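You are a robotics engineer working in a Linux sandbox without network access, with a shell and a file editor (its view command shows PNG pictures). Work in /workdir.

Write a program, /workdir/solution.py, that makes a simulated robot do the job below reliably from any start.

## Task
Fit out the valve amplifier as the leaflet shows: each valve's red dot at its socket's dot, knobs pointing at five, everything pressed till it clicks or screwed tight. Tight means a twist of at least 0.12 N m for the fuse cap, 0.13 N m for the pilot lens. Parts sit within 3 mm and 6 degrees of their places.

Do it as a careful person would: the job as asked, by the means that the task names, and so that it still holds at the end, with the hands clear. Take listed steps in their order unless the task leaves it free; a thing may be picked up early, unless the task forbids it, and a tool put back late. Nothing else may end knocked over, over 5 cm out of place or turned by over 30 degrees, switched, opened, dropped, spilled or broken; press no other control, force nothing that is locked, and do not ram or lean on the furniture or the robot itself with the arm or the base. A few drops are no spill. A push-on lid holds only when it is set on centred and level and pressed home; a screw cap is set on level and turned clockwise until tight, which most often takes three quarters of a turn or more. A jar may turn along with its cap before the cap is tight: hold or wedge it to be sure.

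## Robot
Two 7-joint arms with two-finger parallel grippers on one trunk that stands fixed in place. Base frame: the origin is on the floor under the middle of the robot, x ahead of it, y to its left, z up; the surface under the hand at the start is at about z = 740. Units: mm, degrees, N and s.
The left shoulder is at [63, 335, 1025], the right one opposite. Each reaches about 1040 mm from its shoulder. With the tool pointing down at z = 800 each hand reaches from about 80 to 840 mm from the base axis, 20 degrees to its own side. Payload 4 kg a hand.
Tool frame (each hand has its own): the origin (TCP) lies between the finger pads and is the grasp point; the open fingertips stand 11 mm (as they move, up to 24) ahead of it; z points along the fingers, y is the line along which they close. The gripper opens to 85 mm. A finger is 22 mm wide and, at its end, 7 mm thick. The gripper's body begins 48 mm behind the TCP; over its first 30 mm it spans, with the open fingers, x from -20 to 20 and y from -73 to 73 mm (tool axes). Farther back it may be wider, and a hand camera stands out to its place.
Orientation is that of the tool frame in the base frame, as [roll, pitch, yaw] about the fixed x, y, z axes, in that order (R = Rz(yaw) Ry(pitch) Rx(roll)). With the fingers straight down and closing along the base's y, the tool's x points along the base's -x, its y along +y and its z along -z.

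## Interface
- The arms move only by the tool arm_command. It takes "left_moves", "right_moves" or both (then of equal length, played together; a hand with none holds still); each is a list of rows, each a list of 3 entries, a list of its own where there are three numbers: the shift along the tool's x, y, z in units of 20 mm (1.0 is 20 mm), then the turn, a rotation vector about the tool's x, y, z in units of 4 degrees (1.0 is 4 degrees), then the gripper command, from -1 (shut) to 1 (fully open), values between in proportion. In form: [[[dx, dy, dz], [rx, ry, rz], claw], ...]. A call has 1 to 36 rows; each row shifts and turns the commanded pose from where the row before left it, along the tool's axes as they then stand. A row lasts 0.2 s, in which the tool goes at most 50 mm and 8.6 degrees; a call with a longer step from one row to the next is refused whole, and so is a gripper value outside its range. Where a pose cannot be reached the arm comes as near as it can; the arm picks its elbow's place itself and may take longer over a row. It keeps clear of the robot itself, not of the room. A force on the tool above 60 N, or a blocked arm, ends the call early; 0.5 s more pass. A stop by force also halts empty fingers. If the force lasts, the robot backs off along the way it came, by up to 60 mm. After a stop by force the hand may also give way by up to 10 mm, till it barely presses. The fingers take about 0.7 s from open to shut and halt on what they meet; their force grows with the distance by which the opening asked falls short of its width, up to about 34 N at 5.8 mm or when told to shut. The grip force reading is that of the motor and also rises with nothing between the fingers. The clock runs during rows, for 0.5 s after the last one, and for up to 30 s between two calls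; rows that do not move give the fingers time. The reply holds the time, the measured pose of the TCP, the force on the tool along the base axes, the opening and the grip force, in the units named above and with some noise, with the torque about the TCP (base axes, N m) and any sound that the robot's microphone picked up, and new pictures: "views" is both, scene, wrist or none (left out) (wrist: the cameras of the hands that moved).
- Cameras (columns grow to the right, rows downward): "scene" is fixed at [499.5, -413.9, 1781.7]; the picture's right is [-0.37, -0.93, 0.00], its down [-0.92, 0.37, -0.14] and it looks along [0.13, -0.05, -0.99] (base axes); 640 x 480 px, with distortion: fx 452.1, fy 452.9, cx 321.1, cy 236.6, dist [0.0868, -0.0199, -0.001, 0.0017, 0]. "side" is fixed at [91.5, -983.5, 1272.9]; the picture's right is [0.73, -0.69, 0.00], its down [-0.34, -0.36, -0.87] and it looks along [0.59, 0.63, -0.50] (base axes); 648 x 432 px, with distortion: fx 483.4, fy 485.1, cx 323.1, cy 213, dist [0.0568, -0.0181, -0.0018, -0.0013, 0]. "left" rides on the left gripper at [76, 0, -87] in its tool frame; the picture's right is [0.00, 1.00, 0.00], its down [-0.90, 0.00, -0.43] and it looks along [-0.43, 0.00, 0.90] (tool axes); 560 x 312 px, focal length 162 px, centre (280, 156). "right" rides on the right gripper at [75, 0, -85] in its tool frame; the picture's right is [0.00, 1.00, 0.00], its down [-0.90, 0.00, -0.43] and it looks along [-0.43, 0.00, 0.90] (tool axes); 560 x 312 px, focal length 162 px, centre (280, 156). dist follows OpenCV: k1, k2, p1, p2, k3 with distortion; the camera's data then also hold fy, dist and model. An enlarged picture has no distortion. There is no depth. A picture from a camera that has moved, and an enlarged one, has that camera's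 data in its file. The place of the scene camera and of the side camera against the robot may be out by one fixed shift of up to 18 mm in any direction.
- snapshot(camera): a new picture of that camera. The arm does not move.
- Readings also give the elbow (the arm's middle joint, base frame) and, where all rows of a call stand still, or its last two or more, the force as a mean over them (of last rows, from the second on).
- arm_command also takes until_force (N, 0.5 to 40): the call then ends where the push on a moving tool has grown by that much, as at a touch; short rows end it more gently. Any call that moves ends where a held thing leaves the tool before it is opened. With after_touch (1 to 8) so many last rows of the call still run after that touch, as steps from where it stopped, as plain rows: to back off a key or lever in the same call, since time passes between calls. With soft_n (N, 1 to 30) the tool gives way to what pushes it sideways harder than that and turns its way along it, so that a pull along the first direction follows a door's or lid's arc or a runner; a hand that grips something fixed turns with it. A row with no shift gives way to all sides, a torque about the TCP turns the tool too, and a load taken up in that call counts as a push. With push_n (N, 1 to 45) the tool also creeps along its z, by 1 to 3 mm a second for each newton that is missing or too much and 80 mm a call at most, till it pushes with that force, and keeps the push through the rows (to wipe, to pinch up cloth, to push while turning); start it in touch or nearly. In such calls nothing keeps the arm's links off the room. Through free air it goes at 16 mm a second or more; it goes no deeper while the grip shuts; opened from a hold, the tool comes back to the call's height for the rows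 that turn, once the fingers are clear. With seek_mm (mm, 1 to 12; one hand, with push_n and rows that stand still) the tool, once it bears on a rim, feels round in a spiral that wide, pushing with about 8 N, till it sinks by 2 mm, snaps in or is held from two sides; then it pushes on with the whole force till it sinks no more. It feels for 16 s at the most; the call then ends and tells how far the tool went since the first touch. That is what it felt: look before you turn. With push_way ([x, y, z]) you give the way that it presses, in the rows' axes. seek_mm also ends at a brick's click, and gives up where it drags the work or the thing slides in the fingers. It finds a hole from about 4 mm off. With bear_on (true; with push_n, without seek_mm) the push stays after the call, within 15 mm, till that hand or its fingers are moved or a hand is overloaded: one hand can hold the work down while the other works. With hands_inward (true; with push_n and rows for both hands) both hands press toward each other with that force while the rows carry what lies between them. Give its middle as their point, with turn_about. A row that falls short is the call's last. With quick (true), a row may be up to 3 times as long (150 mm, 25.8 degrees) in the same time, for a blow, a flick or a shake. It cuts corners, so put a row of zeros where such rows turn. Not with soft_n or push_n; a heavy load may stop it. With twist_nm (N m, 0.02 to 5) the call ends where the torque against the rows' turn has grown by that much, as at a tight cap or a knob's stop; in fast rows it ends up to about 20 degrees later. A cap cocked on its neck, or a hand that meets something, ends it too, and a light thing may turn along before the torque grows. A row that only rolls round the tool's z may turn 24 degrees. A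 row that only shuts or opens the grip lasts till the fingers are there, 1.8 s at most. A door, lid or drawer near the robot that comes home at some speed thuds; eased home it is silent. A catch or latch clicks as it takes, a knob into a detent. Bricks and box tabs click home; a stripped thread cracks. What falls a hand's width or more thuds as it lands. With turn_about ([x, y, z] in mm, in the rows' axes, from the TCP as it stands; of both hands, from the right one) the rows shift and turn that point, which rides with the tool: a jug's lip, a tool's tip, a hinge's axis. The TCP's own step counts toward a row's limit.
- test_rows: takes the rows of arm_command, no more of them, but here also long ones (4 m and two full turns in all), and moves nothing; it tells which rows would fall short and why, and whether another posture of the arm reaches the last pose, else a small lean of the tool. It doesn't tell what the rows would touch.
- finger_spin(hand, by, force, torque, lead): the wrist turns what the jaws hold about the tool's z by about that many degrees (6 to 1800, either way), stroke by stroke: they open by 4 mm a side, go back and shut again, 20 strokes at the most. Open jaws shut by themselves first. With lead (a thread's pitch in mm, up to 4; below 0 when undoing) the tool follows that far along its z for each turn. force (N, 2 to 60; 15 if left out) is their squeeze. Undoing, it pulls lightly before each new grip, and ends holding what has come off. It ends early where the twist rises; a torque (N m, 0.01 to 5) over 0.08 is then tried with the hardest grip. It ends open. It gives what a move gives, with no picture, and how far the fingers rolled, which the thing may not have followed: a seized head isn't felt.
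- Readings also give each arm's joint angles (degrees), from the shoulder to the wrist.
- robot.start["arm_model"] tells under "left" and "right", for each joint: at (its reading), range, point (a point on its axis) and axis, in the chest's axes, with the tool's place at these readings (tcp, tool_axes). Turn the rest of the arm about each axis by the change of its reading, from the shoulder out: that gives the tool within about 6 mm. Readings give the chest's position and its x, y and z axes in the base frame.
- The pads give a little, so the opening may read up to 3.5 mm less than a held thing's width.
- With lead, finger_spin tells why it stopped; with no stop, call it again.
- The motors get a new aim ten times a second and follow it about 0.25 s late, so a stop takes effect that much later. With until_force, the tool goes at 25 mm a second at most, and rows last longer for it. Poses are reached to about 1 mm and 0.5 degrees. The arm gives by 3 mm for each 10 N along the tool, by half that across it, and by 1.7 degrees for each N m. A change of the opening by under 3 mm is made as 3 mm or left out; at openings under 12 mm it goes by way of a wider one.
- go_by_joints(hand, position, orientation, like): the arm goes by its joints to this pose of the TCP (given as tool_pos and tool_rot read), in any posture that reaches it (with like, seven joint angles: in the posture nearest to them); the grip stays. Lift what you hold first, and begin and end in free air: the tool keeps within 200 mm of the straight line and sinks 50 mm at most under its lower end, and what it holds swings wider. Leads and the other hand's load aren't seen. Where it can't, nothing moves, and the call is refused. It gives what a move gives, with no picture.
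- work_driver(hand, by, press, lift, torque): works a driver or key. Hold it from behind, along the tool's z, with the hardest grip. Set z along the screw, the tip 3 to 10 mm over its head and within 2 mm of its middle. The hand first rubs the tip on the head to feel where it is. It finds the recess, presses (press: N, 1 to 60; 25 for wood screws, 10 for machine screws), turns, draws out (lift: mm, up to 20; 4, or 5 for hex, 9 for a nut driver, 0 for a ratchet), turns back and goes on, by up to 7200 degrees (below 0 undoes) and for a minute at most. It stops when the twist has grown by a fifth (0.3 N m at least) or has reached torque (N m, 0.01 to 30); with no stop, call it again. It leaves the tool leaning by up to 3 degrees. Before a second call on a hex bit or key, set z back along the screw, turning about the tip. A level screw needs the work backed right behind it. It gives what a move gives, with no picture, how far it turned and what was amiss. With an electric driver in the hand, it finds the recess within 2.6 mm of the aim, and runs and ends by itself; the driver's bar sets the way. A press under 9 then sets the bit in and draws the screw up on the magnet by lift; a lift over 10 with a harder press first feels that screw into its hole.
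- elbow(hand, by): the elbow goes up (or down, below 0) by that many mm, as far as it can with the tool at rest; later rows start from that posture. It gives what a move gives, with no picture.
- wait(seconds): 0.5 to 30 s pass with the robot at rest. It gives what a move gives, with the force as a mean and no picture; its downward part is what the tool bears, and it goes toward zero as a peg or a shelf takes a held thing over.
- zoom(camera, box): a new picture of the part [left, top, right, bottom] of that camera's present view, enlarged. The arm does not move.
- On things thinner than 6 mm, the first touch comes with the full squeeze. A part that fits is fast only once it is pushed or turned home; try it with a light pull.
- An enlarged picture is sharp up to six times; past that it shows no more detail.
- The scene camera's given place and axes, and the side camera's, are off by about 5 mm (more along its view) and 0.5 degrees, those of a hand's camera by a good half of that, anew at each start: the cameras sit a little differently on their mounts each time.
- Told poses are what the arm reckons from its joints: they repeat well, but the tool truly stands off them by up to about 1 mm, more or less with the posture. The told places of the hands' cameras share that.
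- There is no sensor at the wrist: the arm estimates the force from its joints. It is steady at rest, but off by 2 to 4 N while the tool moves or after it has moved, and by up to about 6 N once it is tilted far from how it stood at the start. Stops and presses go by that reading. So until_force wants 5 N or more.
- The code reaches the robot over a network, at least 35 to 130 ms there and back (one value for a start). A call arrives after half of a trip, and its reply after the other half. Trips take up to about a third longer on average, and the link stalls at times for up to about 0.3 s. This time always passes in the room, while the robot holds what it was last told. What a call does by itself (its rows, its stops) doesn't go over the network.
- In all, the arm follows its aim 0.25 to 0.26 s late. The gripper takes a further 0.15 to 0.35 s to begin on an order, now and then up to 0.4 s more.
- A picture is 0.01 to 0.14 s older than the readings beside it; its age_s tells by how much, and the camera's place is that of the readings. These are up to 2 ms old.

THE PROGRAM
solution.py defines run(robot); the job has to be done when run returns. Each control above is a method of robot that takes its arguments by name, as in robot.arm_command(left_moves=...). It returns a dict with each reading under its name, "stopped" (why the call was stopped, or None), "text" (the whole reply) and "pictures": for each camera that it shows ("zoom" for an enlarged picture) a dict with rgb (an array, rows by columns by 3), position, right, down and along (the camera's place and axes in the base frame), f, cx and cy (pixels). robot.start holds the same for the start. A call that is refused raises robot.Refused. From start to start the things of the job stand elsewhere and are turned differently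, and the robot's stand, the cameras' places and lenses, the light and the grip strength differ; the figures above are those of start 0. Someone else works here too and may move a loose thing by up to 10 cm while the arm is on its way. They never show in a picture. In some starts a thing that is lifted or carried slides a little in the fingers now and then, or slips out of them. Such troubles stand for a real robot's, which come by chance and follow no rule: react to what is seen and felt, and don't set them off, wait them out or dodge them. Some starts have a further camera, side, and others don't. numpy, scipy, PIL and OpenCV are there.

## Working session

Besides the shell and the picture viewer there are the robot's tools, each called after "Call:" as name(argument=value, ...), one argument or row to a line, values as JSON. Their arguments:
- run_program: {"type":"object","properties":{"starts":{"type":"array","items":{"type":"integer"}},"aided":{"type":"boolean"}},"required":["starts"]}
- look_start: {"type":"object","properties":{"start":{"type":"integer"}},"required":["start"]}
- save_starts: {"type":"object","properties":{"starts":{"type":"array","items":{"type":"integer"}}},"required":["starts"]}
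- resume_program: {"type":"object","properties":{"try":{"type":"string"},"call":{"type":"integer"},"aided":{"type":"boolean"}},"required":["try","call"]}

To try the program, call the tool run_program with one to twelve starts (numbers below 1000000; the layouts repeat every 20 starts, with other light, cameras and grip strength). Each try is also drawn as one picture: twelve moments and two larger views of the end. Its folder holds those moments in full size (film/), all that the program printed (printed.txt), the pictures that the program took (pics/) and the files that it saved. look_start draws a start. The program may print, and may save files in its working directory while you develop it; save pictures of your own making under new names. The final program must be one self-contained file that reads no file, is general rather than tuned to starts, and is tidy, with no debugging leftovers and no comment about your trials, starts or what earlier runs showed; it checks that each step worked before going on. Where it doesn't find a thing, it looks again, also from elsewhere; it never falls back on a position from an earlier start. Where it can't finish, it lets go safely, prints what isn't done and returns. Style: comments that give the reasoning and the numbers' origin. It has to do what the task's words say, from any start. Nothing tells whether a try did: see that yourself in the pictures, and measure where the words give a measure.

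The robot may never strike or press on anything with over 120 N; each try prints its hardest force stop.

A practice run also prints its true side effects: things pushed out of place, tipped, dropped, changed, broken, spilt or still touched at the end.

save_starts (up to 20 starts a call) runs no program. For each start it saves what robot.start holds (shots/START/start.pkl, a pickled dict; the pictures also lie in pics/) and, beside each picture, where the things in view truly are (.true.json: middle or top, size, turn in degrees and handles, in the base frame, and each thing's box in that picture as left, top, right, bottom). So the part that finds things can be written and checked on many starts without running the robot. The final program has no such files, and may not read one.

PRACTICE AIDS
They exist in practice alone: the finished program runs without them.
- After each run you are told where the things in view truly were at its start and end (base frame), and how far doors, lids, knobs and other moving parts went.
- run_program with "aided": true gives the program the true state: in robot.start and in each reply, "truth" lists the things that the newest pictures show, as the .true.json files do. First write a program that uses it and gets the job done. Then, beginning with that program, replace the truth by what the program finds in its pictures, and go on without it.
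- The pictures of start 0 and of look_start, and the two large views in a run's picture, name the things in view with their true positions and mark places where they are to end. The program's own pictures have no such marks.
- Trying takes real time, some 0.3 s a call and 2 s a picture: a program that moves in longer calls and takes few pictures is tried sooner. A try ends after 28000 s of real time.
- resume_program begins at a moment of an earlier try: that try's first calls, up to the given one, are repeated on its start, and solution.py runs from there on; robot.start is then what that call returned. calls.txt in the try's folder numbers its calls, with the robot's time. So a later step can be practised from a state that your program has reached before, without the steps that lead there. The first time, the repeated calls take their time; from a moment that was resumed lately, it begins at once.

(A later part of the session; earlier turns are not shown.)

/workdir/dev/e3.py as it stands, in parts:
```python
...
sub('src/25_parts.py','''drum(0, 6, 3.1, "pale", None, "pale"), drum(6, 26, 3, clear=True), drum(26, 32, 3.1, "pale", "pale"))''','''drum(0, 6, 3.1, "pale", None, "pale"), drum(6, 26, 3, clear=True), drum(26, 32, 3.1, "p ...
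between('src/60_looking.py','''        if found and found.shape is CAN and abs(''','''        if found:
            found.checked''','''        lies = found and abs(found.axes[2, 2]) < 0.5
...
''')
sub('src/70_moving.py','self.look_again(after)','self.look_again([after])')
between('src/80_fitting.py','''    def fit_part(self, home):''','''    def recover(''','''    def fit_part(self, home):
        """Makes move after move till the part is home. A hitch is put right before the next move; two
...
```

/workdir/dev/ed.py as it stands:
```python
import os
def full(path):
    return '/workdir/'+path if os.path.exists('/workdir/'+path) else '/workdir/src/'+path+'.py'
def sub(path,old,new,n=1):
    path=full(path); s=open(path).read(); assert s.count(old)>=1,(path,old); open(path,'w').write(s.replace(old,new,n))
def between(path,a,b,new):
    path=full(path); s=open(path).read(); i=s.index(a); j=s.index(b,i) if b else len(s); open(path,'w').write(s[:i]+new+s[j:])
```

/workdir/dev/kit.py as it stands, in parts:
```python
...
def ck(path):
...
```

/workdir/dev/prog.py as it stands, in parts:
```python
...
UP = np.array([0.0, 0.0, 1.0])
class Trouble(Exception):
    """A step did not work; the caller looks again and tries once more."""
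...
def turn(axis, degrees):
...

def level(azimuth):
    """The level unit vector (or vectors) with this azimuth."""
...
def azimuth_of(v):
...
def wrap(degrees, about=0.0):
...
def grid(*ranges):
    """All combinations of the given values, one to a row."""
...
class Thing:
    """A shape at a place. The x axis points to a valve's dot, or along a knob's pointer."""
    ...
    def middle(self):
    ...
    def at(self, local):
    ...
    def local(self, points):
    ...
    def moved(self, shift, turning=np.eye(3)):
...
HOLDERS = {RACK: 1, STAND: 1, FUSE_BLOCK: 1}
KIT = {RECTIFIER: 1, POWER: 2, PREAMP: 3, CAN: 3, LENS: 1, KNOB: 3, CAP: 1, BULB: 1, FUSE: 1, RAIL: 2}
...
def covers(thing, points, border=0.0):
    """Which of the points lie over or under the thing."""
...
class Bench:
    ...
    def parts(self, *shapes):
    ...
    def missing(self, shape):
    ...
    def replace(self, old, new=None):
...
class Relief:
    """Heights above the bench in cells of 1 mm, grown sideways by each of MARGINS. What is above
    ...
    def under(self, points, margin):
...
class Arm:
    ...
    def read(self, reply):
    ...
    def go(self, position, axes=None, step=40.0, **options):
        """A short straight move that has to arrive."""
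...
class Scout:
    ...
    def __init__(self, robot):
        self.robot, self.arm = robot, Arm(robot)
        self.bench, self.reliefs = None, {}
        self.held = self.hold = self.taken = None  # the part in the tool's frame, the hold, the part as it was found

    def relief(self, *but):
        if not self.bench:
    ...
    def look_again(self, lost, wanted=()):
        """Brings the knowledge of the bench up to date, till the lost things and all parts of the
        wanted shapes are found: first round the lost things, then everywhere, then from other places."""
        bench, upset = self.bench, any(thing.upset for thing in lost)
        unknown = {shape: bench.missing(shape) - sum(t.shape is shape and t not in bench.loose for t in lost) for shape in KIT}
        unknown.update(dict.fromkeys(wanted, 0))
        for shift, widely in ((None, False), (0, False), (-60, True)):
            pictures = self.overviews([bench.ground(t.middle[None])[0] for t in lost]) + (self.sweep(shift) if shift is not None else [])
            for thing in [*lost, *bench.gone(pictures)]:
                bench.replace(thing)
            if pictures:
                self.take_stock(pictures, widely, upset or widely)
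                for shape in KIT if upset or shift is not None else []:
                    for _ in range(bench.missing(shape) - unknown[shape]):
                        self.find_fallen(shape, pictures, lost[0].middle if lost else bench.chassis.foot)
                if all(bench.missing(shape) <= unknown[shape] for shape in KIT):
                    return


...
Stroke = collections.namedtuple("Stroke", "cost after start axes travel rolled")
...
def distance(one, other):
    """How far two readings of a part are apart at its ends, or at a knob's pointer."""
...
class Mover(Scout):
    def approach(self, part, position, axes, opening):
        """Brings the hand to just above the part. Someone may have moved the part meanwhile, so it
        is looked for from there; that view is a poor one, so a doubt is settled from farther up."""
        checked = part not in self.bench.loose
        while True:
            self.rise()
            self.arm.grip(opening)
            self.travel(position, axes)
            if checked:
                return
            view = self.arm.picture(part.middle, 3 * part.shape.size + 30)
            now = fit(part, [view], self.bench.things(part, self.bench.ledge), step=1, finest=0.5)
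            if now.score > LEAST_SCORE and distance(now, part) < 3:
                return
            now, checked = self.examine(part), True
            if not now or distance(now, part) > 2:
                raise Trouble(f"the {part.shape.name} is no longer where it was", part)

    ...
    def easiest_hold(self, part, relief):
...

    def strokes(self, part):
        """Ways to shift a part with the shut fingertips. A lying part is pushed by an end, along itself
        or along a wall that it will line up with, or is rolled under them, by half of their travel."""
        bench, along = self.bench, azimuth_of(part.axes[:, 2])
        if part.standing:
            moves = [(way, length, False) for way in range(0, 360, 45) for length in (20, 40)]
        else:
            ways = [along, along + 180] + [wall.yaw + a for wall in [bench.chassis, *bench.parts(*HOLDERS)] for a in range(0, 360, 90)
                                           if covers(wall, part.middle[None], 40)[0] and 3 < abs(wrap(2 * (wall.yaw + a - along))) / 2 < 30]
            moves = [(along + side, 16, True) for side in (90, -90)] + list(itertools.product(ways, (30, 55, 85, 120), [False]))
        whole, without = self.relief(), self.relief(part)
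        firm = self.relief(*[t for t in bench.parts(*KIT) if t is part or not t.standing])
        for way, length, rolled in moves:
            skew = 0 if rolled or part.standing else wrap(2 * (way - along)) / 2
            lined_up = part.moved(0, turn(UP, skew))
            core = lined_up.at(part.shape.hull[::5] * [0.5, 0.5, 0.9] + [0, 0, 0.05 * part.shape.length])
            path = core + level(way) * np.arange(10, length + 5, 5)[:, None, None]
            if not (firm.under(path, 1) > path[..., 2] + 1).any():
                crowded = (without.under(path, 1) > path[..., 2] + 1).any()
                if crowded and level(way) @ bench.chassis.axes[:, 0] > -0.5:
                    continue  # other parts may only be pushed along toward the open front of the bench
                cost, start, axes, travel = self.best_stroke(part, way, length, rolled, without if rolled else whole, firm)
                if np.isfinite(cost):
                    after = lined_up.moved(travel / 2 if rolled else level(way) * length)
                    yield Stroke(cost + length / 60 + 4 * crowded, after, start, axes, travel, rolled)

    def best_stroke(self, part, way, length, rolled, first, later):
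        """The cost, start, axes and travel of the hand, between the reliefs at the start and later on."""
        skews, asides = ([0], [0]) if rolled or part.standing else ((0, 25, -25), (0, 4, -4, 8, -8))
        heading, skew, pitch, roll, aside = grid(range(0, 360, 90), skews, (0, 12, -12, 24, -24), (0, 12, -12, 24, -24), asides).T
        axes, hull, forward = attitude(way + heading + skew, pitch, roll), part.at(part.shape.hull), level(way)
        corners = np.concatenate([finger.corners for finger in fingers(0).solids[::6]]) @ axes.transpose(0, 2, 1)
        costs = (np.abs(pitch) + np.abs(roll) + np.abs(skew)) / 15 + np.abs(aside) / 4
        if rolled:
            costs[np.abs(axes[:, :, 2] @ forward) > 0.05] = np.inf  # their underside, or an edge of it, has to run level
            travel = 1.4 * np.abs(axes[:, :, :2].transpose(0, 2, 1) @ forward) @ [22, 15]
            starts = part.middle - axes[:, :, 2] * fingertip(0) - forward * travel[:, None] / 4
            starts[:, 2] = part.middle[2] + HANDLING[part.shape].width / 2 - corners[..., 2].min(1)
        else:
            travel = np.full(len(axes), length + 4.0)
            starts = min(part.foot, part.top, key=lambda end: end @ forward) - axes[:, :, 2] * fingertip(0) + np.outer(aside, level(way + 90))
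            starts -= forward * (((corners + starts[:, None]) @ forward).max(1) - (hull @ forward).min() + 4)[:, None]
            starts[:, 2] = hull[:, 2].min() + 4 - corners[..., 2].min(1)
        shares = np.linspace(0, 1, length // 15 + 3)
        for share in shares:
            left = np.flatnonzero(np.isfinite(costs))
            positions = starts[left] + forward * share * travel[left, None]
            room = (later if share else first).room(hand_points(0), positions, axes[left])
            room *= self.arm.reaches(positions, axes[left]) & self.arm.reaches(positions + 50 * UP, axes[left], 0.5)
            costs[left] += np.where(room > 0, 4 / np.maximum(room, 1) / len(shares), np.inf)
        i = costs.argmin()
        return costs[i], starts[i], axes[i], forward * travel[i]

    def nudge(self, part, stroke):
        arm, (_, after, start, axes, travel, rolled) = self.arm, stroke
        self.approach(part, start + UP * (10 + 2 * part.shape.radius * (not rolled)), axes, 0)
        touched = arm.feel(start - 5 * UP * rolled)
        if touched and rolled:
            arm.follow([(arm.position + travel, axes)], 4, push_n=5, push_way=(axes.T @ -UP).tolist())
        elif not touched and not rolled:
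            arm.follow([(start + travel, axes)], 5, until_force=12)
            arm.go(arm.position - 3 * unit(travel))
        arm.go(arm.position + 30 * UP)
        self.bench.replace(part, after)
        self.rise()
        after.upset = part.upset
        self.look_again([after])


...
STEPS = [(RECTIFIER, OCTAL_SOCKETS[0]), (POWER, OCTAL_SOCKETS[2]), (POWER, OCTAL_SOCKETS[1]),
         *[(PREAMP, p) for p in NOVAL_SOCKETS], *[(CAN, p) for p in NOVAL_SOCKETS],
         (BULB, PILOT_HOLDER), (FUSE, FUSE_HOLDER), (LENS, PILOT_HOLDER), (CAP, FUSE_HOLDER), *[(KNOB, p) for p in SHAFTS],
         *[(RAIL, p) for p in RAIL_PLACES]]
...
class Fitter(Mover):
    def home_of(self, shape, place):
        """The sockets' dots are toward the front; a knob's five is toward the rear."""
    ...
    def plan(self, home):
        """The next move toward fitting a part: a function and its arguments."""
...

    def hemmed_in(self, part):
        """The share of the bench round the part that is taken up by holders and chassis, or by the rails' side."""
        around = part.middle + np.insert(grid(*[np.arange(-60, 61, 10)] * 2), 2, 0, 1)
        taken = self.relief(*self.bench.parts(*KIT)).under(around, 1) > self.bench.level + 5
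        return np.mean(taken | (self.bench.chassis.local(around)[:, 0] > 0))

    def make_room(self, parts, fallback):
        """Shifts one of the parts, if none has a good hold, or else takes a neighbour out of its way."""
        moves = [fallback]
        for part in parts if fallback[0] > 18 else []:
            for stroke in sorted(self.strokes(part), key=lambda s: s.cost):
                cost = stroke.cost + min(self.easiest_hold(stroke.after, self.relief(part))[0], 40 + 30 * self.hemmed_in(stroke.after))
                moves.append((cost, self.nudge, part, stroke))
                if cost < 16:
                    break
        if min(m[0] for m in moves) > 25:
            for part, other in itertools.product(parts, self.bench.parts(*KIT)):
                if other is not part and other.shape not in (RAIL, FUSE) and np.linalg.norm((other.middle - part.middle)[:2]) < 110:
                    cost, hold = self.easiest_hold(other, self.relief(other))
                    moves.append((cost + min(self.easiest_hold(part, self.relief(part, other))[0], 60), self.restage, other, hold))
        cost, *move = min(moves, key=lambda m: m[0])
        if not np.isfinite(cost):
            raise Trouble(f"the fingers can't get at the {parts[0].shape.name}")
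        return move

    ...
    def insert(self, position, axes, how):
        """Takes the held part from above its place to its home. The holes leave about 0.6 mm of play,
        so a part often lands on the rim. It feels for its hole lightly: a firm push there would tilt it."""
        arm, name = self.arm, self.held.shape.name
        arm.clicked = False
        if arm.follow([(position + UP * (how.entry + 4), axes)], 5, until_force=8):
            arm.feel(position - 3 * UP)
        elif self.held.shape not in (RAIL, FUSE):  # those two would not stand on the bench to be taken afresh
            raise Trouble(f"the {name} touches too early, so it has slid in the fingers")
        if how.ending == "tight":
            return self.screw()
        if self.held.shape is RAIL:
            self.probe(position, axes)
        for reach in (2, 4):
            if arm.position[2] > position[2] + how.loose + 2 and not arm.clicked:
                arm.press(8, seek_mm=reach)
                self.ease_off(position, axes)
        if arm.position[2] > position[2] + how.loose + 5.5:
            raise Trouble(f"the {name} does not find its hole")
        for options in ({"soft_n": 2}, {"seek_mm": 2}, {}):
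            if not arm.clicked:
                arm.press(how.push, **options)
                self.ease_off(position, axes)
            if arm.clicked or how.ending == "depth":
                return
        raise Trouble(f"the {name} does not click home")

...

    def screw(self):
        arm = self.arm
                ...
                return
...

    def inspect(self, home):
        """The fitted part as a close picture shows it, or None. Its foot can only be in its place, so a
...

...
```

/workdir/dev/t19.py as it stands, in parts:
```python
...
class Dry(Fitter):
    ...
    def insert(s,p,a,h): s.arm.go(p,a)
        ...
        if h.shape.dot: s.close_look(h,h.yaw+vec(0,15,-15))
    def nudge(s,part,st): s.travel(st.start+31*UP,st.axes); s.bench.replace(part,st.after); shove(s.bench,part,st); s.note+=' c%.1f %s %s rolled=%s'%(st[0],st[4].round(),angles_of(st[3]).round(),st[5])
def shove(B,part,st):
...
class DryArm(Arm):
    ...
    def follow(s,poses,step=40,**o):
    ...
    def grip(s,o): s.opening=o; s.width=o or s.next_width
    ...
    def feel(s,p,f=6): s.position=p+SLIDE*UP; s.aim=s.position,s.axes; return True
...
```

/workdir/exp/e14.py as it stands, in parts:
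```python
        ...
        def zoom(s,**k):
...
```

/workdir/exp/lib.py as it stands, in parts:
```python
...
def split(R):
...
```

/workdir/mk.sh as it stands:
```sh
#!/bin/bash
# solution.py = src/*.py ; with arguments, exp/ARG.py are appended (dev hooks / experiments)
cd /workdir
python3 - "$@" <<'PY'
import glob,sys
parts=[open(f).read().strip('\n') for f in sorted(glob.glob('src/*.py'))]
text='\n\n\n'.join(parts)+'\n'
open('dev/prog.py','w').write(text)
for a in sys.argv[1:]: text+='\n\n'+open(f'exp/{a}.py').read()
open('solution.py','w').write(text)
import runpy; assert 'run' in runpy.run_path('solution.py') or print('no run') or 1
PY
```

Call:
resume_program(
  try="042_start211",
  call=581,
)

```text
start 211: the program ran to its end; ended at 1446 s after 23 calls; force stops 0; side effects: none; picture: runs/045_start211/film.png
truly, at the start (base frame, mm): pilot bulb middle [613.0, -609.0, 752.0], turned -99.0 degrees; guard rail middle [781.0, -177.0, 814.0], turned -13.0 degrees; guard rail middle [828.0, -187.0, 814.0], turned -13.0 degrees; rectifier valve middle [661.0, -170.0, 791.0], turned -76.0 degrees; power valve middle [603.0, -158.0, 798.0], turned -141.0 degrees; power valve middle [544.0, -146.0, 798.0], turned -41.0 degrees; preamp valve middle [705.0, -231.0, 750.0], turned -15.0 degrees; shield can middle [566.0, -322.0, 754.0], turned 131.0 degrees; preamp valve middle [592.0, -213.0, 782.0], turned -56.0 degrees; shield can middle [446.0, -594.0, 754.0], turned 109.0 degrees; preamp valve middle [494.0, -158.0, 750.0], turned -27.0 degrees; shield can middle [457.0, -346.0, 754.0], turned 155.0 degrees; pointer knob middle [450.0, -482.0, 750.0], turned 73.0 degrees; pointer knob middle [531.0, -592.0, 750.0], turned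 44.0 degrees; pointer knob middle [577.0, -730.0, 750.0], turned -104.0 degrees; fuse cap middle [544.0, -493.0, 750.0], turned -61.0 degrees
truly, at the end (base frame, mm): glass fuse middle [728.0, -390.0, 798.0], turned -52.0 degrees; guard rail middle [781.0, -177.0, 814.0], turned -13.0 degrees; guard rail middle [828.0, -187.0, 814.0], turned -13.0 degrees; rectifier valve middle [795.0, -443.0, 838.0], turned -90.0 degrees; power valve middle [795.0, -545.0, 845.0], turned -93.0 degrees; power valve middle [795.0, -494.0, 845.0], turned -90.0 degrees; shield can middle [734.0, -470.0, 826.0], turned 46.0 degrees; shield can middle [734.0, -522.0, 826.0], turned -139.0 degrees; shield can middle [734.0, -574.0, 826.0], turned -90.0 degrees; pointer knob middle [450.0, -482.0, 750.0], turned 73.0 degrees; pointer knob middle [531.0, -592.0, 750.0], turned 44.0 degrees; pointer knob middle [577.0, -730.0, 750.0], turned -104.0 degrees; fuse cap middle [728.0, -390.0, 808.0], turned 21.0 degrees; pilot lens middle [678.0, -390.0, 811.0], turned 137.0 degrees; valve amplifier chassis middle [740.0, -490.0, 798.0], turned -90.0 degrees; amplifier leaflet middle [979.0, -508.0, 948.0], turned -90.0 degrees
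up 1405.0 [728.5, -389.9, 833.0] -0.2 F [0.4, -1.0, 0.6] T [-0.02, -0.1, -0.11] 19.4  []
TURN 1409.7 [728.4, -389.8, 832.4] -71.9 F [0.8, -0.1, 2.5] T [-0.02, 0.06, -0.13] 19.4  []
open 1410.9 [728.4, -389.8, 832.5] -71.9 F [0.7, -0.1, 2.7] T [-0.02, 0.05, -0.13] 29.6  []
back 1415.0 [728.3, -389.9, 832.1] 70.0 F [-0.2, 0.7, 0.8] T [-0.21, -0.14, -0.01] 29.6  []
shut 1416.3 [728.0, -389.8, 832.3] 70.0 F [-1.9, 1.1, 1.1] T [-0.18, -0.16, -0.03] 19.8  []
TURN 1421.9 [728.0, -390.0, 831.9] -68.1 F [0.1, -0.8, 0.7] T [0.27, 0.07, -0.01] 19.8  []
open 1423.2 [728.2, -389.6, 832.1] -68.1 F [0.6, -0.3, 0.7] T [0.26, 0.05, -0.01] 28.9  []
back 1427.6 [728.6, -390.2, 832.5] 70.2 F [0.6, -0.1, 0.6] T [0.06, 0.09, -0.05] 28.9  []
shut 1429.1 [728.0, -389.9, 832.6] 70.2 F [-1.2, 0.4, 1.7] T [0.15, 0.2, -0.13] 20.1  []
TURN 1433.1 [727.9, -389.8, 832.6] -1.2 F [0.3, -0.1, 0.5] T [-0.09, 0.02, -0.11] 20.1 stopped in row 13 (right hand): the torque grew by the amoun []
rest 1434.4 [727.9, -389.8, 832.6] -1.2 F [0.4, 0.0, 0.5] T [-0.07, 0.01, -0.1] 20.1  []
more 1435.8 [727.9, -389.8, 832.6] -3.1 F [0.3, 0.6, 1.8] T [-0.03, 0.12, -0.08] 20.1  []
more 1437.3 [727.9, -389.8, 832.6] -5.3 F [1.0, 1.2, 2.1] T [-0.16, 0.02, -0.03] 20.1  []
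more 1438.8 [727.9, -389.8, 832.6] -7.1 F [1.3, 1.1, 1.4] T [-0.27, 0.09, 0.07] 20.1  []
more 1440.2 [727.9, -389.8, 832.6] -9.3 F [0.0, 1.6, 0.4] T [-0.16, 0.05, -0.04] 20.1  []
more 1441.7 [727.9, -389.8, 832.6] -11.1 F [0.0, 0.4, 0.6] T [-0.12, 0.05, -0.04] 20.1  []
more 1443.1 [727.9, -389.8, 832.6] -13.3 F [1.1, 1.0, 0.2] T [-0.08, 0.09, 0.02] 20.1  []
open 1444.4 [727.9, -389.8, 832.6] -13.3 F [1.1, 0.8, 0.3] T [-0.08, 0.08, 0.01] 28.9  []
up 1445.6 [727.7, -390.1, 952.4] -13.3 F [1.0, 0.4, -0.3] T [-0.22, 0.1, 0.05] 28.9  []
```

```bash
cd /workdir && cat > solution.py <<'E'
def run(robot):
    Z=[0,0,0]
    def show(r): print(' | '.join(l.replace('right_','') for l in r['text'].split('\n') if not l.startswith(('left','chest','right_elbow','right_finger','right_mean','right_joint','right_wrist'))))
    r=robot.arm_command(right_moves=[[[0,0,-4.6/20],Z,-1],[Z,Z,-1],[Z,Z,-1]],views='none')
    for dz in (0,1.5,1,1,0.7):
        if dz: r=robot.arm_command(right_moves=[[[0,0,dz/20],Z,29/42.5-1]]+[[Z,Z,29/42.5-1]]*2,views='none')
        r=robot.finger_spin(hand="right", by=140, force=15, torque=0.2, lead=1); show(r)
        if abs(r['right_tool_pos'][1]+390)>5: break
E
```

```text
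(no output)
```

Call:
resume_program(
  try="042_start211",
  call=581,
)

```text
start 211: the program ran to its end; ended at 1466 s after 8 calls; force stops 0; side effects: va fuse cap is still touched; picture: runs/046_start211/film.png
truly, at the start (base frame, mm): pilot bulb middle [613.0, -609.0, 752.0], turned -99.0 degrees; guard rail middle [781.0, -177.0, 814.0], turned -13.0 degrees; guard rail middle [828.0, -187.0, 814.0], turned -13.0 degrees; rectifier valve middle [661.0, -170.0, 791.0], turned -76.0 degrees; power valve middle [603.0, -158.0, 798.0], turned -141.0 degrees; power valve middle [544.0, -146.0, 798.0], turned -41.0 degrees; preamp valve middle [705.0, -231.0, 750.0], turned -15.0 degrees; shield can middle [566.0, -322.0, 754.0], turned 131.0 degrees; preamp valve middle [592.0, -213.0, 782.0], turned -56.0 degrees; shield can middle [446.0, -594.0, 754.0], turned 109.0 degrees; preamp valve middle [494.0, -158.0, 750.0], turned -27.0 degrees; shield can middle [457.0, -346.0, 754.0], turned 155.0 degrees; pointer knob middle [450.0, -482.0, 750.0], turned 73.0 degrees; pointer knob middle [531.0, -592.0, 750.0], turned 44.0 degrees; pointer knob middle [577.0, -730.0, 750.0], turned -104.0 degrees; fuse cap middle [544.0, -493.0, 750.0], turned -61.0 degrees
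truly, at the end (base frame, mm): glass fuse middle [728.0, -390.0, 798.0], turned -52.0 degrees; guard rail middle [781.0, -177.0, 814.0], turned -13.0 degrees; guard rail middle [828.0, -187.0, 814.0], turned -13.0 degrees; rectifier valve middle [795.0, -443.0, 838.0], turned -90.0 degrees; power valve middle [795.0, -545.0, 845.0], turned -93.0 degrees; power valve middle [795.0, -494.0, 845.0], turned -90.0 degrees; shield can middle [734.0, -470.0, 826.0], turned 46.0 degrees; shield can middle [734.0, -522.0, 826.0], turned -139.0 degrees; shield can middle [734.0, -574.0, 826.0], turned -90.0 degrees; pointer knob middle [450.0, -482.0, 750.0], turned 73.0 degrees; pointer knob middle [531.0, -592.0, 750.0], turned 44.0 degrees; pointer knob middle [577.0, -730.0, 750.0], turned -104.0 degrees; fuse cap middle [728.0, -390.0, 808.0], turned -47.0 degrees; pilot lens middle [678.0, -390.0, 811.0], turned 137.0 degrees; valve amplifier chassis middle [740.0, -490.0, 798.0], turned -90.0 degrees; rail block middle [804.0, -182.0, 752.0], turned -103.0 degrees
clock: 1413.3 | tool_pos: [727.7, -389.6, 831.8] | tool_rot: [179.9, 0.1, -139.9] | force: [0.5, 0.0, 0.2] | width: 29.6 | fingers rolled: 140.0 | strokes: 2
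clock: 1430.9 | tool_pos: [727.9, -390.0, 830.2] | tool_rot: [179.7, 0.1, -160.0] | force: [-0.7, -0.2, -0.1] | width: 29.6 | fingers rolled: 140.0 | strokes: 2
clock: 1448.6 | tool_pos: [727.7, -389.5, 829.8] | tool_rot: [179.8, 0.3, -180.0] | force: [0.8, 0.0, 0.7] | width: 29.6 | fingers rolled: 140.0 | strokes: 2
clock: 1465.7 | tool_pos: [719.2, -408.8, 826.7] | tool_rot: [179.6, 0.1, -119.1] | force: [0.7, 0.1, 1.6] | width: 0.0 | fingers rolled: 0.0 | strokes: 0 | stopped: the grip shut on nothing
```

```bash
cd /workdir && ls runs/044_start211/pics runs/046_start211/film; python3 - <<'E'
import cv2,glob,numpy as np
fs=sorted(glob.glob('/workdir/runs/044_start211/pics/*zoom.png'))[:2]
cv2.imwrite('/workdir/v/a.png',np.hstack([cv2.imread(f) for f in fs]))
E
```

```text
runs/044_start211/pics:
639_zoom.json
639_zoom.png
641_zoom.json
641_zoom.png
643_zoom.json
643_zoom.png

runs/046_start211/film:
00_1400s.png
01_1400s.png
02_1400s.png
03_1400s.png
04_1400s.png
05_1400s.png
06_1466s.png
07_1466s.png
08_1466s.png
09_1466s.png
10_1466s.png
11_1466s.png
```

View /workdir/v/a.png

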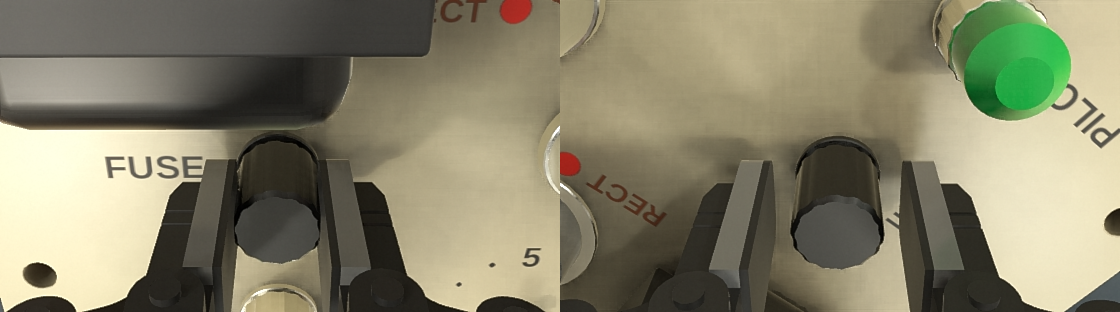

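```bash
cd /workdir/dev && python3 - <<'E'
from ed import *
sub('80_fitting','return self.screw()','return self.screw(position)')
between('80_fitting','    def screw(self):','    def inspect(','''    def screw(self, position):
        """The part is let go on its thread and taken anew a little higher: that makes up for a slide in
        the fingers, and keeps the knuckles above the transformer as they come round. It is tightened to
        0.2 N m, half as much again as the task asks."""
        arm = self.arm
        arm.grip(self.hold.width + 9)
        arm.go(position + 5.5 * UP, step=5)
        for _ in range(4):
            arm.read(self.robot.finger_spin(hand="right", by=720, force=15, torque=0.2, lead=1))
            arm.aim = arm.position, arm.axes
            if np.linalg.norm((arm.position - position)[:2]) > 3:
                break
            if "rose to the torque" in arm.stopped:
                return
        raise Trouble(f"the {self.held.shape.name} did not come tight")

''')
sub('70_moving','''        checked = part not in self.bench.loose
''','''        checked = part not in self.bench.parts(*KIT)
''')
between('70_moving','    def strokes(self, part):','    def best_stroke','''    def strokes(self, part):
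        """Ways to shift a thing with the shut fingertips. A lying part is pushed by an end, along itself
        or along a wall that it will line up with, or is rolled under them, by half of their travel. A
        holder may be moved once, by two thirds of the 50 mm that the task allows."""
        bench, along, load = self.bench, azimuth_of(part.axes[:, 2]), [part]
        if part.shape in HOLDERS:
            moves = [(part.yaw + side, 32, False) for side in range(0, 360, 90) if part.shape not in self.shifted]
            load += [t for t in bench.parts(*KIT) if covers(part, t.middle[None])[0]]
        elif part.standing:
            moves = [(way, length, False) for way in range(0, 360, 45) for length in (20, 40)]
        else:
            ways = [along, along + 180] + [wall.yaw + a for wall in [bench.chassis, *bench.parts(*HOLDERS)] for a in range(0, 360, 90)
                                           if covers(wall, part.middle[None], 40)[0] and 3 < abs(wrap(2 * (wall.yaw + a - along))) / 2 < 30]
            moves = [(along + side, 16, True) for side in (90, -90)] + list(itertools.product(ways, (30, 55, 85, 120), [False]))
        whole, without = self.relief(), self.relief(*load)
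        firm = self.relief(*load, *[t for t in bench.parts(*KIT) if not t.standing])
        for way, length, rolled in moves:
            skew = 0 if rolled or part.standing else wrap(2 * (way - along)) / 2
            lined_up = part.moved(0, turn(UP, skew))
            slim = 1 if part.shape in HOLDERS else 0.5
            core = lined_up.at(part.shape.hull[::5] * [slim, slim, 0.9] + [0, 0, 0.05 * part.shape.length])
            path = core + level(way) * np.arange(10, length + 5, 5)[:, None, None]
            if not (firm.under(path, 1) > path[..., 2] + 1).any():
                crowded = (without.under(path, 1) > path[..., 2] + 1).any()
                if crowded and level(way) @ bench.chassis.axes[:, 0] > -0.5:
                    continue  # other parts may only be pushed along toward the open front of the bench
                cost, start, axes, travel = self.best_stroke(part, way, length, rolled, without if rolled else whole, firm)
                if np.isfinite(cost):
                    after = lined_up.moved(travel / 2 if rolled else level(way) * length)
                    yield Stroke(cost + length / 60 + 4 * crowded, after, start, axes, travel, rolled)

''')
sub('70_moving','''        skews, asides = ([0], [0]) if rolled or part.standing else ((0, 25, -25), (0, 4, -4, 8, -8))
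''','''        skews, asides = ([0], [0]) if rolled or part.standing else ((0, 25, -25), (0, 4, -4, 8, -8))
        asides = (0, 10, -10, 20, -20, 30, -30) if part.shape in HOLDERS else asides
''')
sub('70_moving','''start + UP * (10 + 2 * part.shape.radius * (not rolled)), axes, 0)
        touched = arm.feel(start - 5 * UP * rolled)''','''start + UP * (10 if rolled else 45), axes, 0)
        touched = arm.feel(start - 9 * UP * rolled)''')
sub('70_moving','''            arm.follow([(start + travel, axes)], 5, until_force=12)
''','''            arm.follow([(start + travel, axes)], 5, until_force=12)
            self.shifted.add(part.shape)
''')
sub('60_looking','''  # the part in the tool's frame, the hold, the part as it was found
''','''  # the part in the tool's frame, the hold, the part as it was found
        self.shifted, self.dead_ends = set(), []  # the shapes that have been pushed; parts that lay where they could not be taken
''')
sub('60_looking','for t in lost) for shape in KIT}','for t in lost) for shape in {**HOLDERS, **KIT}}')
sub('60_looking','if all(bench.missing(shape) <= unknown[shape] for shape in KIT):','if all(bench.missing(shape) <= count for shape, count in unknown.items()):')
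between('80_fitting','    def hemmed_in(','        if min(m[0] for m in moves) > 25:','''    def prospect(self, part, before, after):
        """What it would cost to take the part, once a thing has been shifted. If there is no hold yet, the
        less of the bench round it is taken up by holders and chassis, or by the rails' side, the better."""
        bench = self.bench
        if before is part:
            # It may not line up as planned, and may get back to a place that has proved bad.
            poses, things = [after, Thing(part.shape, part.foot + after.middle - part.middle, part.axes)], bench.things(part)
            if any(distance(after, dead_end) < 12 for dead_end in self.dead_ends):
                return 70
        else:
            poses, things = [part], [after, *bench.things(part, before)]
        relief = Relief(bench.level, things, bench.clutter)
        around = poses[0].middle + np.insert(grid(*[np.arange(-60, 61, 10)] * 2), 2, 0, 1)
        taken = np.any([covers(t, around) for t in things if t.shape not in KIT] + [bench.chassis.local(around)[:, 0] > 0], 0)
        return min(max(self.easiest_hold(pose, relief)[0] for pose in poses), 40 + 30 * taken.mean())

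    def make_room(self, parts, fallback):
        """Shifts one of the parts, if none has a good hold; or else a holder beside it, or takes a
        neighbour out of its way."""
        moves = [fallback]
        for part in parts if fallback[0] > 18 else []:
            for stroke in sorted(self.strokes(part), key=lambda s: s.cost):
                moves.append((stroke.cost + self.prospect(part, part, stroke.after), self.nudge, part, stroke))
                if moves[-1][0] < 16:
                    break
            self.dead_ends.append(part)
''')
sub('80_fitting','''        if min(m[0] for m in moves) > 25:
''','''        if min(m[0] for m in moves) > 25:
            for part, holder in itertools.product(parts, self.bench.parts(*HOLDERS)):
                for stroke in self.strokes(holder) if covers(holder, part.middle[None], 45)[0] else []:
                    if not covers(stroke.after, part.middle[None], 30)[0]:
                        moves.append((stroke.cost + self.prospect(part, holder, stroke.after), self.nudge, holder, stroke))
''')
sub('dev/t19.py',"def nudge(s,part,st): s.travel(","def nudge(s,part,st): s.shifted.add(part.shape); s.travel(")
E
cd .. && ./mk.sh dev job && cd dev && cat > t51.py <<'E'
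from t19 import *
for run,c in (('042_start213',415),('042_start213',441),('042_start216',311)):
    J=ck(f'{run}/ck_{c}.pkl'); J.__class__=Dry; J.arm.__class__=DryArm; J.shifted=set(); J.dead_ends=[]; B=J.bench; t0=time.time()
    home=J.home_of(*STEPS[len(B.fitted)]); print(run,c)
    for k in range(6):
        J.note=''
        try: move,*args=J.plan(home); J.was_lying=not args[0].standing; r=move(*args)
        except Trouble as e: print('  FAIL',e); break
        print('  ',move.__name__,args[0].shape.name,args[0].middle[:2].round(),J.note,'%.0fs'%(time.time()-t0),flush=True)
        if r: break
E
python3 t51.py
```

```text
042_start213 415
   nudge valve rack [ 645. -217.]  c8.0 [-36.  -0.   0.] [-180.  -12.   12.] rolled=False 3s
   restage preamp valve [ 749. -244.]  A[-15.  -0.  -1.] o76 at[ 419. -596.] 3s
   restage preamp valve [ 419. -596.]  A[75. 70. -0.] o41 at[ 419. -571.] 3s
   install preamp valve [ 419. -571.]  A[-22.   8.  -0.] o41 4s
042_start213 441
   nudge valve rack [ 645. -217.]  c3.8 [-36.  -0.   0.] [-180.  -12.   24.] rolled=False 1s
   restage preamp valve [ 750. -271.]  A[-105.   21.   -0.] o41 at[ 419. -596.] 3s
   restage preamp valve [ 419. -596.]  A[75. 70. -0.] o41 at[ 419. -571.] 3s
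   install preamp valve [ 419. -571.]  A[-22.   8.  -0.] o41 4s
042_start216 311
   nudge preamp valve [ 704. -284.]  c3.3 [59.  0.  0.] [90.  0.  0.] rolled=False 3s
   restage preamp valve [ 759. -284.]  A[-15.  -0.  -1.] o76 at[ 446. -544.] 4s
   restage preamp valve [ 446. -544.]  A[75. 70. -0.] o41 at[ 446. -569.] 4s
   install preamp valve [ 446. -569.]  A[-22.   8.  -0.] o41 4s
```

Call:
run_program(
  starts=[211,213,216,217],
  aided=true,
)

```text
start 211: the program ran to its end; ended at 1657 s after 701 calls; force stops 0; side effects: none; picture: runs/047_start211/film.png
truly, at the start (base frame, mm): pilot bulb middle [613.0, -609.0, 752.0], turned -99.0 degrees; guard rail middle [781.0, -177.0, 814.0], turned -13.0 degrees; guard rail middle [828.0, -187.0, 814.0], turned -13.0 degrees; rectifier valve middle [661.0, -170.0, 791.0], turned -76.0 degrees; power valve middle [603.0, -158.0, 798.0], turned -141.0 degrees; power valve middle [544.0, -146.0, 798.0], turned -41.0 degrees; preamp valve middle [705.0, -231.0, 750.0], turned -15.0 degrees; shield can middle [566.0, -322.0, 754.0], turned 131.0 degrees; preamp valve middle [592.0, -213.0, 782.0], turned -56.0 degrees; shield can middle [446.0, -594.0, 754.0], turned 109.0 degrees; preamp valve middle [494.0, -158.0, 750.0], turned -27.0 degrees; shield can middle [457.0, -346.0, 754.0], turned 155.0 degrees; pointer knob middle [450.0, -482.0, 750.0], turned 73.0 degrees; pointer knob middle [531.0, -592.0, 750.0], turned 44.0 degrees; pointer knob middle [577.0, -730.0, 750.0], turned -104.0 degrees; fuse cap middle [544.0, -493.0, 750.0], turned -61.0 degrees
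truly, at the end (base frame, mm): pilot bulb middle [678.0, -390.0, 806.0], turned -99.0 degrees; guard rail middle [740.0, -657.0, 844.0], turned -90.0 degrees; guard rail middle [740.0, -323.0, 844.0], turned -90.0 degrees; rectifier valve middle [795.0, -443.0, 838.0], turned -91.0 degrees; power valve middle [795.0, -545.0, 845.0], turned -93.0 degrees; power valve middle [795.0, -494.0, 845.0], turned -90.0 degrees; preamp valve middle [734.0, -522.0, 823.0], turned -90.0 degrees; shield can middle [734.0, -470.0, 826.0], turned 45.0 degrees; preamp valve middle [734.0, -470.0, 823.0], turned -90.0 degrees; shield can middle [734.0, -574.0, 826.0], turned -79.0 degrees; preamp valve middle [734.0, -574.0, 823.0], turned -90.0 degrees; shield can middle [734.0, -522.0, 826.0], turned -93.0 degrees; pointer knob middle [677.0, -525.0, 808.0], turned -89.0 degrees; pointer knob middle [677.0, -590.0, 808.0], turned -90.0 degrees; pointer knob middle [677.0, -460.0, 808.0], turned -89.0 degrees; fuse cap middle [728.0, -390.0, 807.0], turned -46.0 degrees

start 213: the program ran to its end; ended at 1851 s after 783 calls; force stops 0; side effects: none; picture: runs/047_start213/film.png
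truly, at the start (base frame, mm): pilot bulb middle [475.0, -761.0, 752.0], turned 37.0 degrees; guard rail middle [792.0, -222.0, 814.0], turned 0.0 degrees; guard rail middle [840.0, -222.0, 814.0], turned 0.0 degrees; rectifier valve middle [688.0, -108.0, 756.0], turned -174.0 degrees; power valve middle [657.0, -93.0, 756.0], turned 174.0 degrees; power valve middle [539.0, -112.0, 756.0], turned -142.0 degrees; preamp valve middle [749.0, -243.0, 750.0], turned -12.0 degrees; shield can middle [457.0, -182.0, 754.0], turned -81.0 degrees; preamp valve middle [645.0, -245.0, 782.0], turned -45.0 degrees; shield can middle [470.0, -403.0, 754.0], turned -169.0 degrees; preamp valve middle [521.0, -258.0, 750.0], turned 152.0 degrees; shield can middle [574.0, -315.0, 754.0], turned -60.0 degrees; pointer knob middle [579.0, -382.0, 750.0], turned 66.0 degrees; pointer knob middle [544.0, -546.0, 750.0], turned 146.0 degrees; pointer knob middle [473.0, -541.0, 750.0], turned -44.0 degrees; fuse cap middle [555.0, -429.0, 750.0], turned -16.0 degrees
truly, at the end (base frame, mm): pilot bulb middle [678.0, -390.0, 806.0], turned 79.0 degrees; guard rail middle [741.0, -657.0, 844.0], turned -90.0 degrees; guard rail middle [740.0, -323.0, 844.0], turned -90.0 degrees; rectifier valve middle [795.0, -443.0, 838.0], turned -91.0 degrees; power valve middle [795.0, -545.0, 845.0], turned -92.0 degrees; power valve middle [795.0, -494.0, 845.0], turned -90.0 degrees; preamp valve middle [734.0, -574.0, 823.0], turned -90.0 degrees; shield can middle [734.0, -470.0, 826.0], turned 44.0 degrees; preamp valve middle [734.0, -470.0, 823.0], turned -91.0 degrees; shield can middle [734.0, -522.0, 826.0], turned 45.0 degrees; preamp valve middle [734.0, -522.0, 823.0],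 turned -89.0 degrees; shield can middle [734.0, -574.0, 826.0], turned -75.0 degrees; pointer knob middle [677.0, -590.0, 808.0], turned -91.0 degrees; pointer knob middle [677.0, -525.0, 808.0], turned -90.0 degrees; pointer knob middle [677.0, -460.0, 808.0], turned -89.0 degrees; fuse cap middle [728.0, -390.0, 807.0], turned 3.0 degrees

start 216: the program ran to its end; ended at 1931 s after 859 calls; force stops 0; side effects: none; picture: runs/047_start216/film.png
truly, at the start (base frame, mm): pilot bulb middle [584.0, -857.0, 752.0], turned -58.0 degrees; guard rail middle [797.0, -176.0, 814.0], turned 2.0 degrees; guard rail middle [845.0, -174.0, 814.0], turned 2.0 degrees; rectifier valve middle [705.0, -189.0, 791.0], turned -65.0 degrees; power valve middle [656.0, -112.0, 756.0], turned 131.0 degrees; power valve middle [470.0, -145.0, 756.0], turned 40.0 degrees; preamp valve middle [703.0, -286.0, 750.0], turned 81.0 degrees; shield can middle [410.0, -390.0, 754.0], turned 170.0 degrees; preamp valve middle [645.0, -245.0, 782.0], turned -45.0 degrees; shield can middle [742.0, -126.0, 754.0], turned 128.0 degrees; preamp valve middle [541.0, -226.0, 750.0], turned 1.0 degrees; shield can middle [602.0, -323.0, 754.0], turned 52.0 degrees; pointer knob middle [493.0, -489.0, 750.0], turned 27.0 degrees; pointer knob middle [553.0, -509.0, 750.0], turned -119.0 degrees; pointer knob middle [480.0, -617.0, 750.0], turned 80.0 degrees; fuse cap middle [572.0, -440.0, 750.0], turned -9.0 degrees
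truly, at the end (base frame, mm): pilot bulb middle [678.0, -390.0, 806.0], turned -67.0 degrees; guard rail middle [741.0, -657.0, 844.0], turned -90.0 degrees; guard rail middle [740.0, -323.0, 844.0], turned -90.0 degrees; rectifier valve middle [795.0, -443.0, 838.0], turned -90.0 degrees; power valve middle [795.0, -494.0, 845.0], turned -90.0 degrees; power valve middle [795.0, -545.0, 845.0], turned -90.0 degrees; preamp valve middle [735.0, -574.0, 823.0], turned -89.0 degrees; shield can middle [734.0, -574.0, 826.0], turned 161.0 degrees; preamp valve middle [734.0, -470.0, 823.0], turned -89.0 degrees; shield can middle [734.0, -470.0, 826.0], turned -78.0 degrees; preamp valve middle [734.0, -522.0, 823.0], turned -89.0 degrees; shield can middle [734.0, -522.0, 826.0], turned 135.0 degrees; pointer knob middle [677.0, -525.0, 808.0], turned -90.0 degrees; pointer knob middle [677.0, -460.0, 808.0], turned -90.0 degrees; pointer knob middle [677.0, -590.0, 808.0], turned -90.0 degrees; fuse cap middle [728.0, -390.0, 807.0], turned 1.0 degrees

start 217: the program ran to its end; ended at 1840 s after 787 calls; force stops 0; side effects: none; picture: runs/047_start217/film.png
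truly, at the start (base frame, mm): glass fuse middle [619.0, -713.0, 760.0], turned -108.0 degrees; pilot bulb middle [469.0, -665.0, 752.0], turned -127.0 degrees; guard rail middle [798.0, -203.0, 814.0], turned 14.0 degrees; guard rail middle [845.0, -191.0, 814.0], turned 14.0 degrees; rectifier valve middle [721.0, -141.0, 783.0], turned -121.0 degrees; power valve middle [646.0, -124.0, 756.0], turned -111.0 degrees; power valve middle [422.0, -264.0, 756.0], turned 7.0 degrees; preamp valve middle [712.0, -259.0, 782.0], turned -121.0 degrees; shield can middle [529.0, -469.0, 754.0], turned -23.0 degrees; preamp valve middle [652.0, -258.0, 782.0], turned -46.0 degrees; shield can middle [502.0, -393.0, 754.0], turned 21.0 degrees; preamp valve middle [592.0, -257.0, 782.0], turned -76.0 degrees; shield can middle [573.0, -345.0, 754.0], turned -83.0 degrees; pointer knob middle [561.0, -531.0, 750.0], turned 176.0 degrees; pointer knob middle [571.0, -599.0, 750.0], turned 100.0 degrees; pointer knob middle [462.0, -514.0, 750.0], turned 12.0 degrees
truly, at the end (base frame, mm): glass fuse middle [728.0, -390.0, 798.0], turned -78.0 degrees; pilot bulb middle [678.0, -390.0, 806.0], turned 90.0 degrees; guard rail middle [740.0, -657.0, 844.0], turned 90.0 degrees; guard rail middle [740.0, -323.0, 844.0], turned 90.0 degrees; rectifier valve middle [795.0, -443.0, 838.0], turned -90.0 degrees; power valve middle [795.0, -545.0, 845.0], turned -89.0 degrees; power valve middle [795.0, -494.0, 845.0], turned -90.0 degrees; preamp valve middle [734.0, -574.0, 823.0], turned -90.0 degrees; shield can middle [734.0, -574.0, 826.0], turned -106.0 degrees; preamp valve middle [734.0, -470.0, 823.0], turned -90.0 degrees; shield can middle [734.0, -470.0, 826.0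], turned 49.0 degrees; preamp valve middle [734.0, -522.0, 823.0], turned -90.0 degrees; shield can middle [734.0, -522.0, 826.0], turned 28.0 degrees; pointer knob middle [677.0, -460.0, 808.0], turned -91.0 degrees; pointer knob middle [677.0, -525.0, 808.0], turned -90.0 degrees; pointer knob middle [677.0, -590.0, 808.0], turned -90.0 degrees
```

```bash
cd /workdir && cat > hs.sh <<'E'
#!/bin/bash
# hitch summary
for r in runs/$1*; do echo "== $r $(tail -1 $r/log.txt | awk '{print $1}')s $(grep -m1 STOCK $r/log.txt | sed 's/.*missing//') $(grep -h finger $r/log.txt | grep -o 'rolled: [0-9]*' | awk '{printf $2" "}')"; grep ' ! \|> nudge\|CRASH\|left the tool' $r/log.txt | grep -v '! \(restage\|install\|fit_part\) .*\(no longer\|met some\|did not shut\)' | sed "s/ valve//g; s/'//g; s/  */ /g; s/\[ /[/g; s/^ *[0-9]* //; s/ s[0-9].*//" | cut -c1-${W:-90} | head -${N:-14}; done
E
chmod +x hs.sh; ./hs.sh 047; ./mk.sh; cp solution.py fallback1.py
```

```text
== runs/047_start211 684s  {} 683 682 
248 > nudge preamp [493.5 -158.6 751.1] L60
413 ! grasp the shield can is no longer where it was
524 ! grasp the fingers did not shut to the width of the pilot lens
== runs/047_start213 819s  {} 683 681 
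121 ! put_down stopped in row 8 (right hand): the arm was blocked (upper arm on something 
121 ! restage stopped in row 8 (right hand): the arm was blocked (upper arm on something o
122 ! put_down stopped in row 5 (right hand): the arm was blocked (upper arm on something 
367 > nudge preamp [748.8 -244.3 750.8] L-99
589 ! grasp the pilot lens is no longer where it was
687 ! grasp the knob is no longer where it was
== runs/047_start216 858s  {} 720 181 682 
135 ! grasp the power is no longer where it was
157 arm_co {} [454.8 -300.8 845.7] F [0.8 0.8 0.3] w 0.0 [stopped in row 18 (right hand): 
157 ! put_down stopped in row 18 (right hand): the held thing left the tool; the commanded
157 ! restage stopped in row 18 (right hand): the held thing left the tool; the commanded 
157 > recover stopped in row 18 (right hand): the held thing left the tool; the commanded 
353 > nudge preamp [703.6 -283.2 752.1] L167
590 arm_co {} [659.6 -659.4 851.6] F [-1.4 2.5 -0.5] w 0.0 [stopped in row 9 (right hand):
590 ! put_down stopped in row 9 (right hand): the held thing left the tool; the commanded 
590 ! restage stopped in row 9 (right hand): the held thing left the tool; the commanded p
590 > recover stopped in row 9 (right hand): the held thing left the tool; the commanded p
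604 > nudge fuse block [612.1 -753.4 749.2] yaw76.1
612 > nudge pilot lens [659.9 -683.9 755.7] yaw0.0
626 > nudge pilot lens [678.4 -682.9 755.7] yaw0.0
755 arm_co {} [530.7 -609.1 826.6] F [1. 2.9 -0.6] w 0.0 [stopped in row 9 (right hand): t
== runs/047_start217 844s  {} 683 682 
154 ! put_down the power did not stay where it was put
154 ! restage the power did not stay where it was put
190 arm_co {} [495.9 -617.9 829.1] F [-1.5 1.6 0.2] w 0.0 [stopped in row 10 (right hand):
190 ! put_down stopped in row 10 (right hand): the held thing left the tool; the commanded
190 ! restage stopped in row 10 (right hand): the held thing left the tool; the commanded 
190 > recover stopped in row 10 (right hand): the held thing left the tool; the commanded 
238 arm_co {} [494.6 -563.9 876.4] F [-0.6 -0.1 -0.6] w 13.3 [stopped in row 5 (right hand
238 ! install stopped in row 5 (right hand): the held thing left the tool; the commanded p
238 > recover stopped in row 5 (right hand): the held thing left the tool; the commanded p
448 ! grasp the shield can is no longer where it was
```

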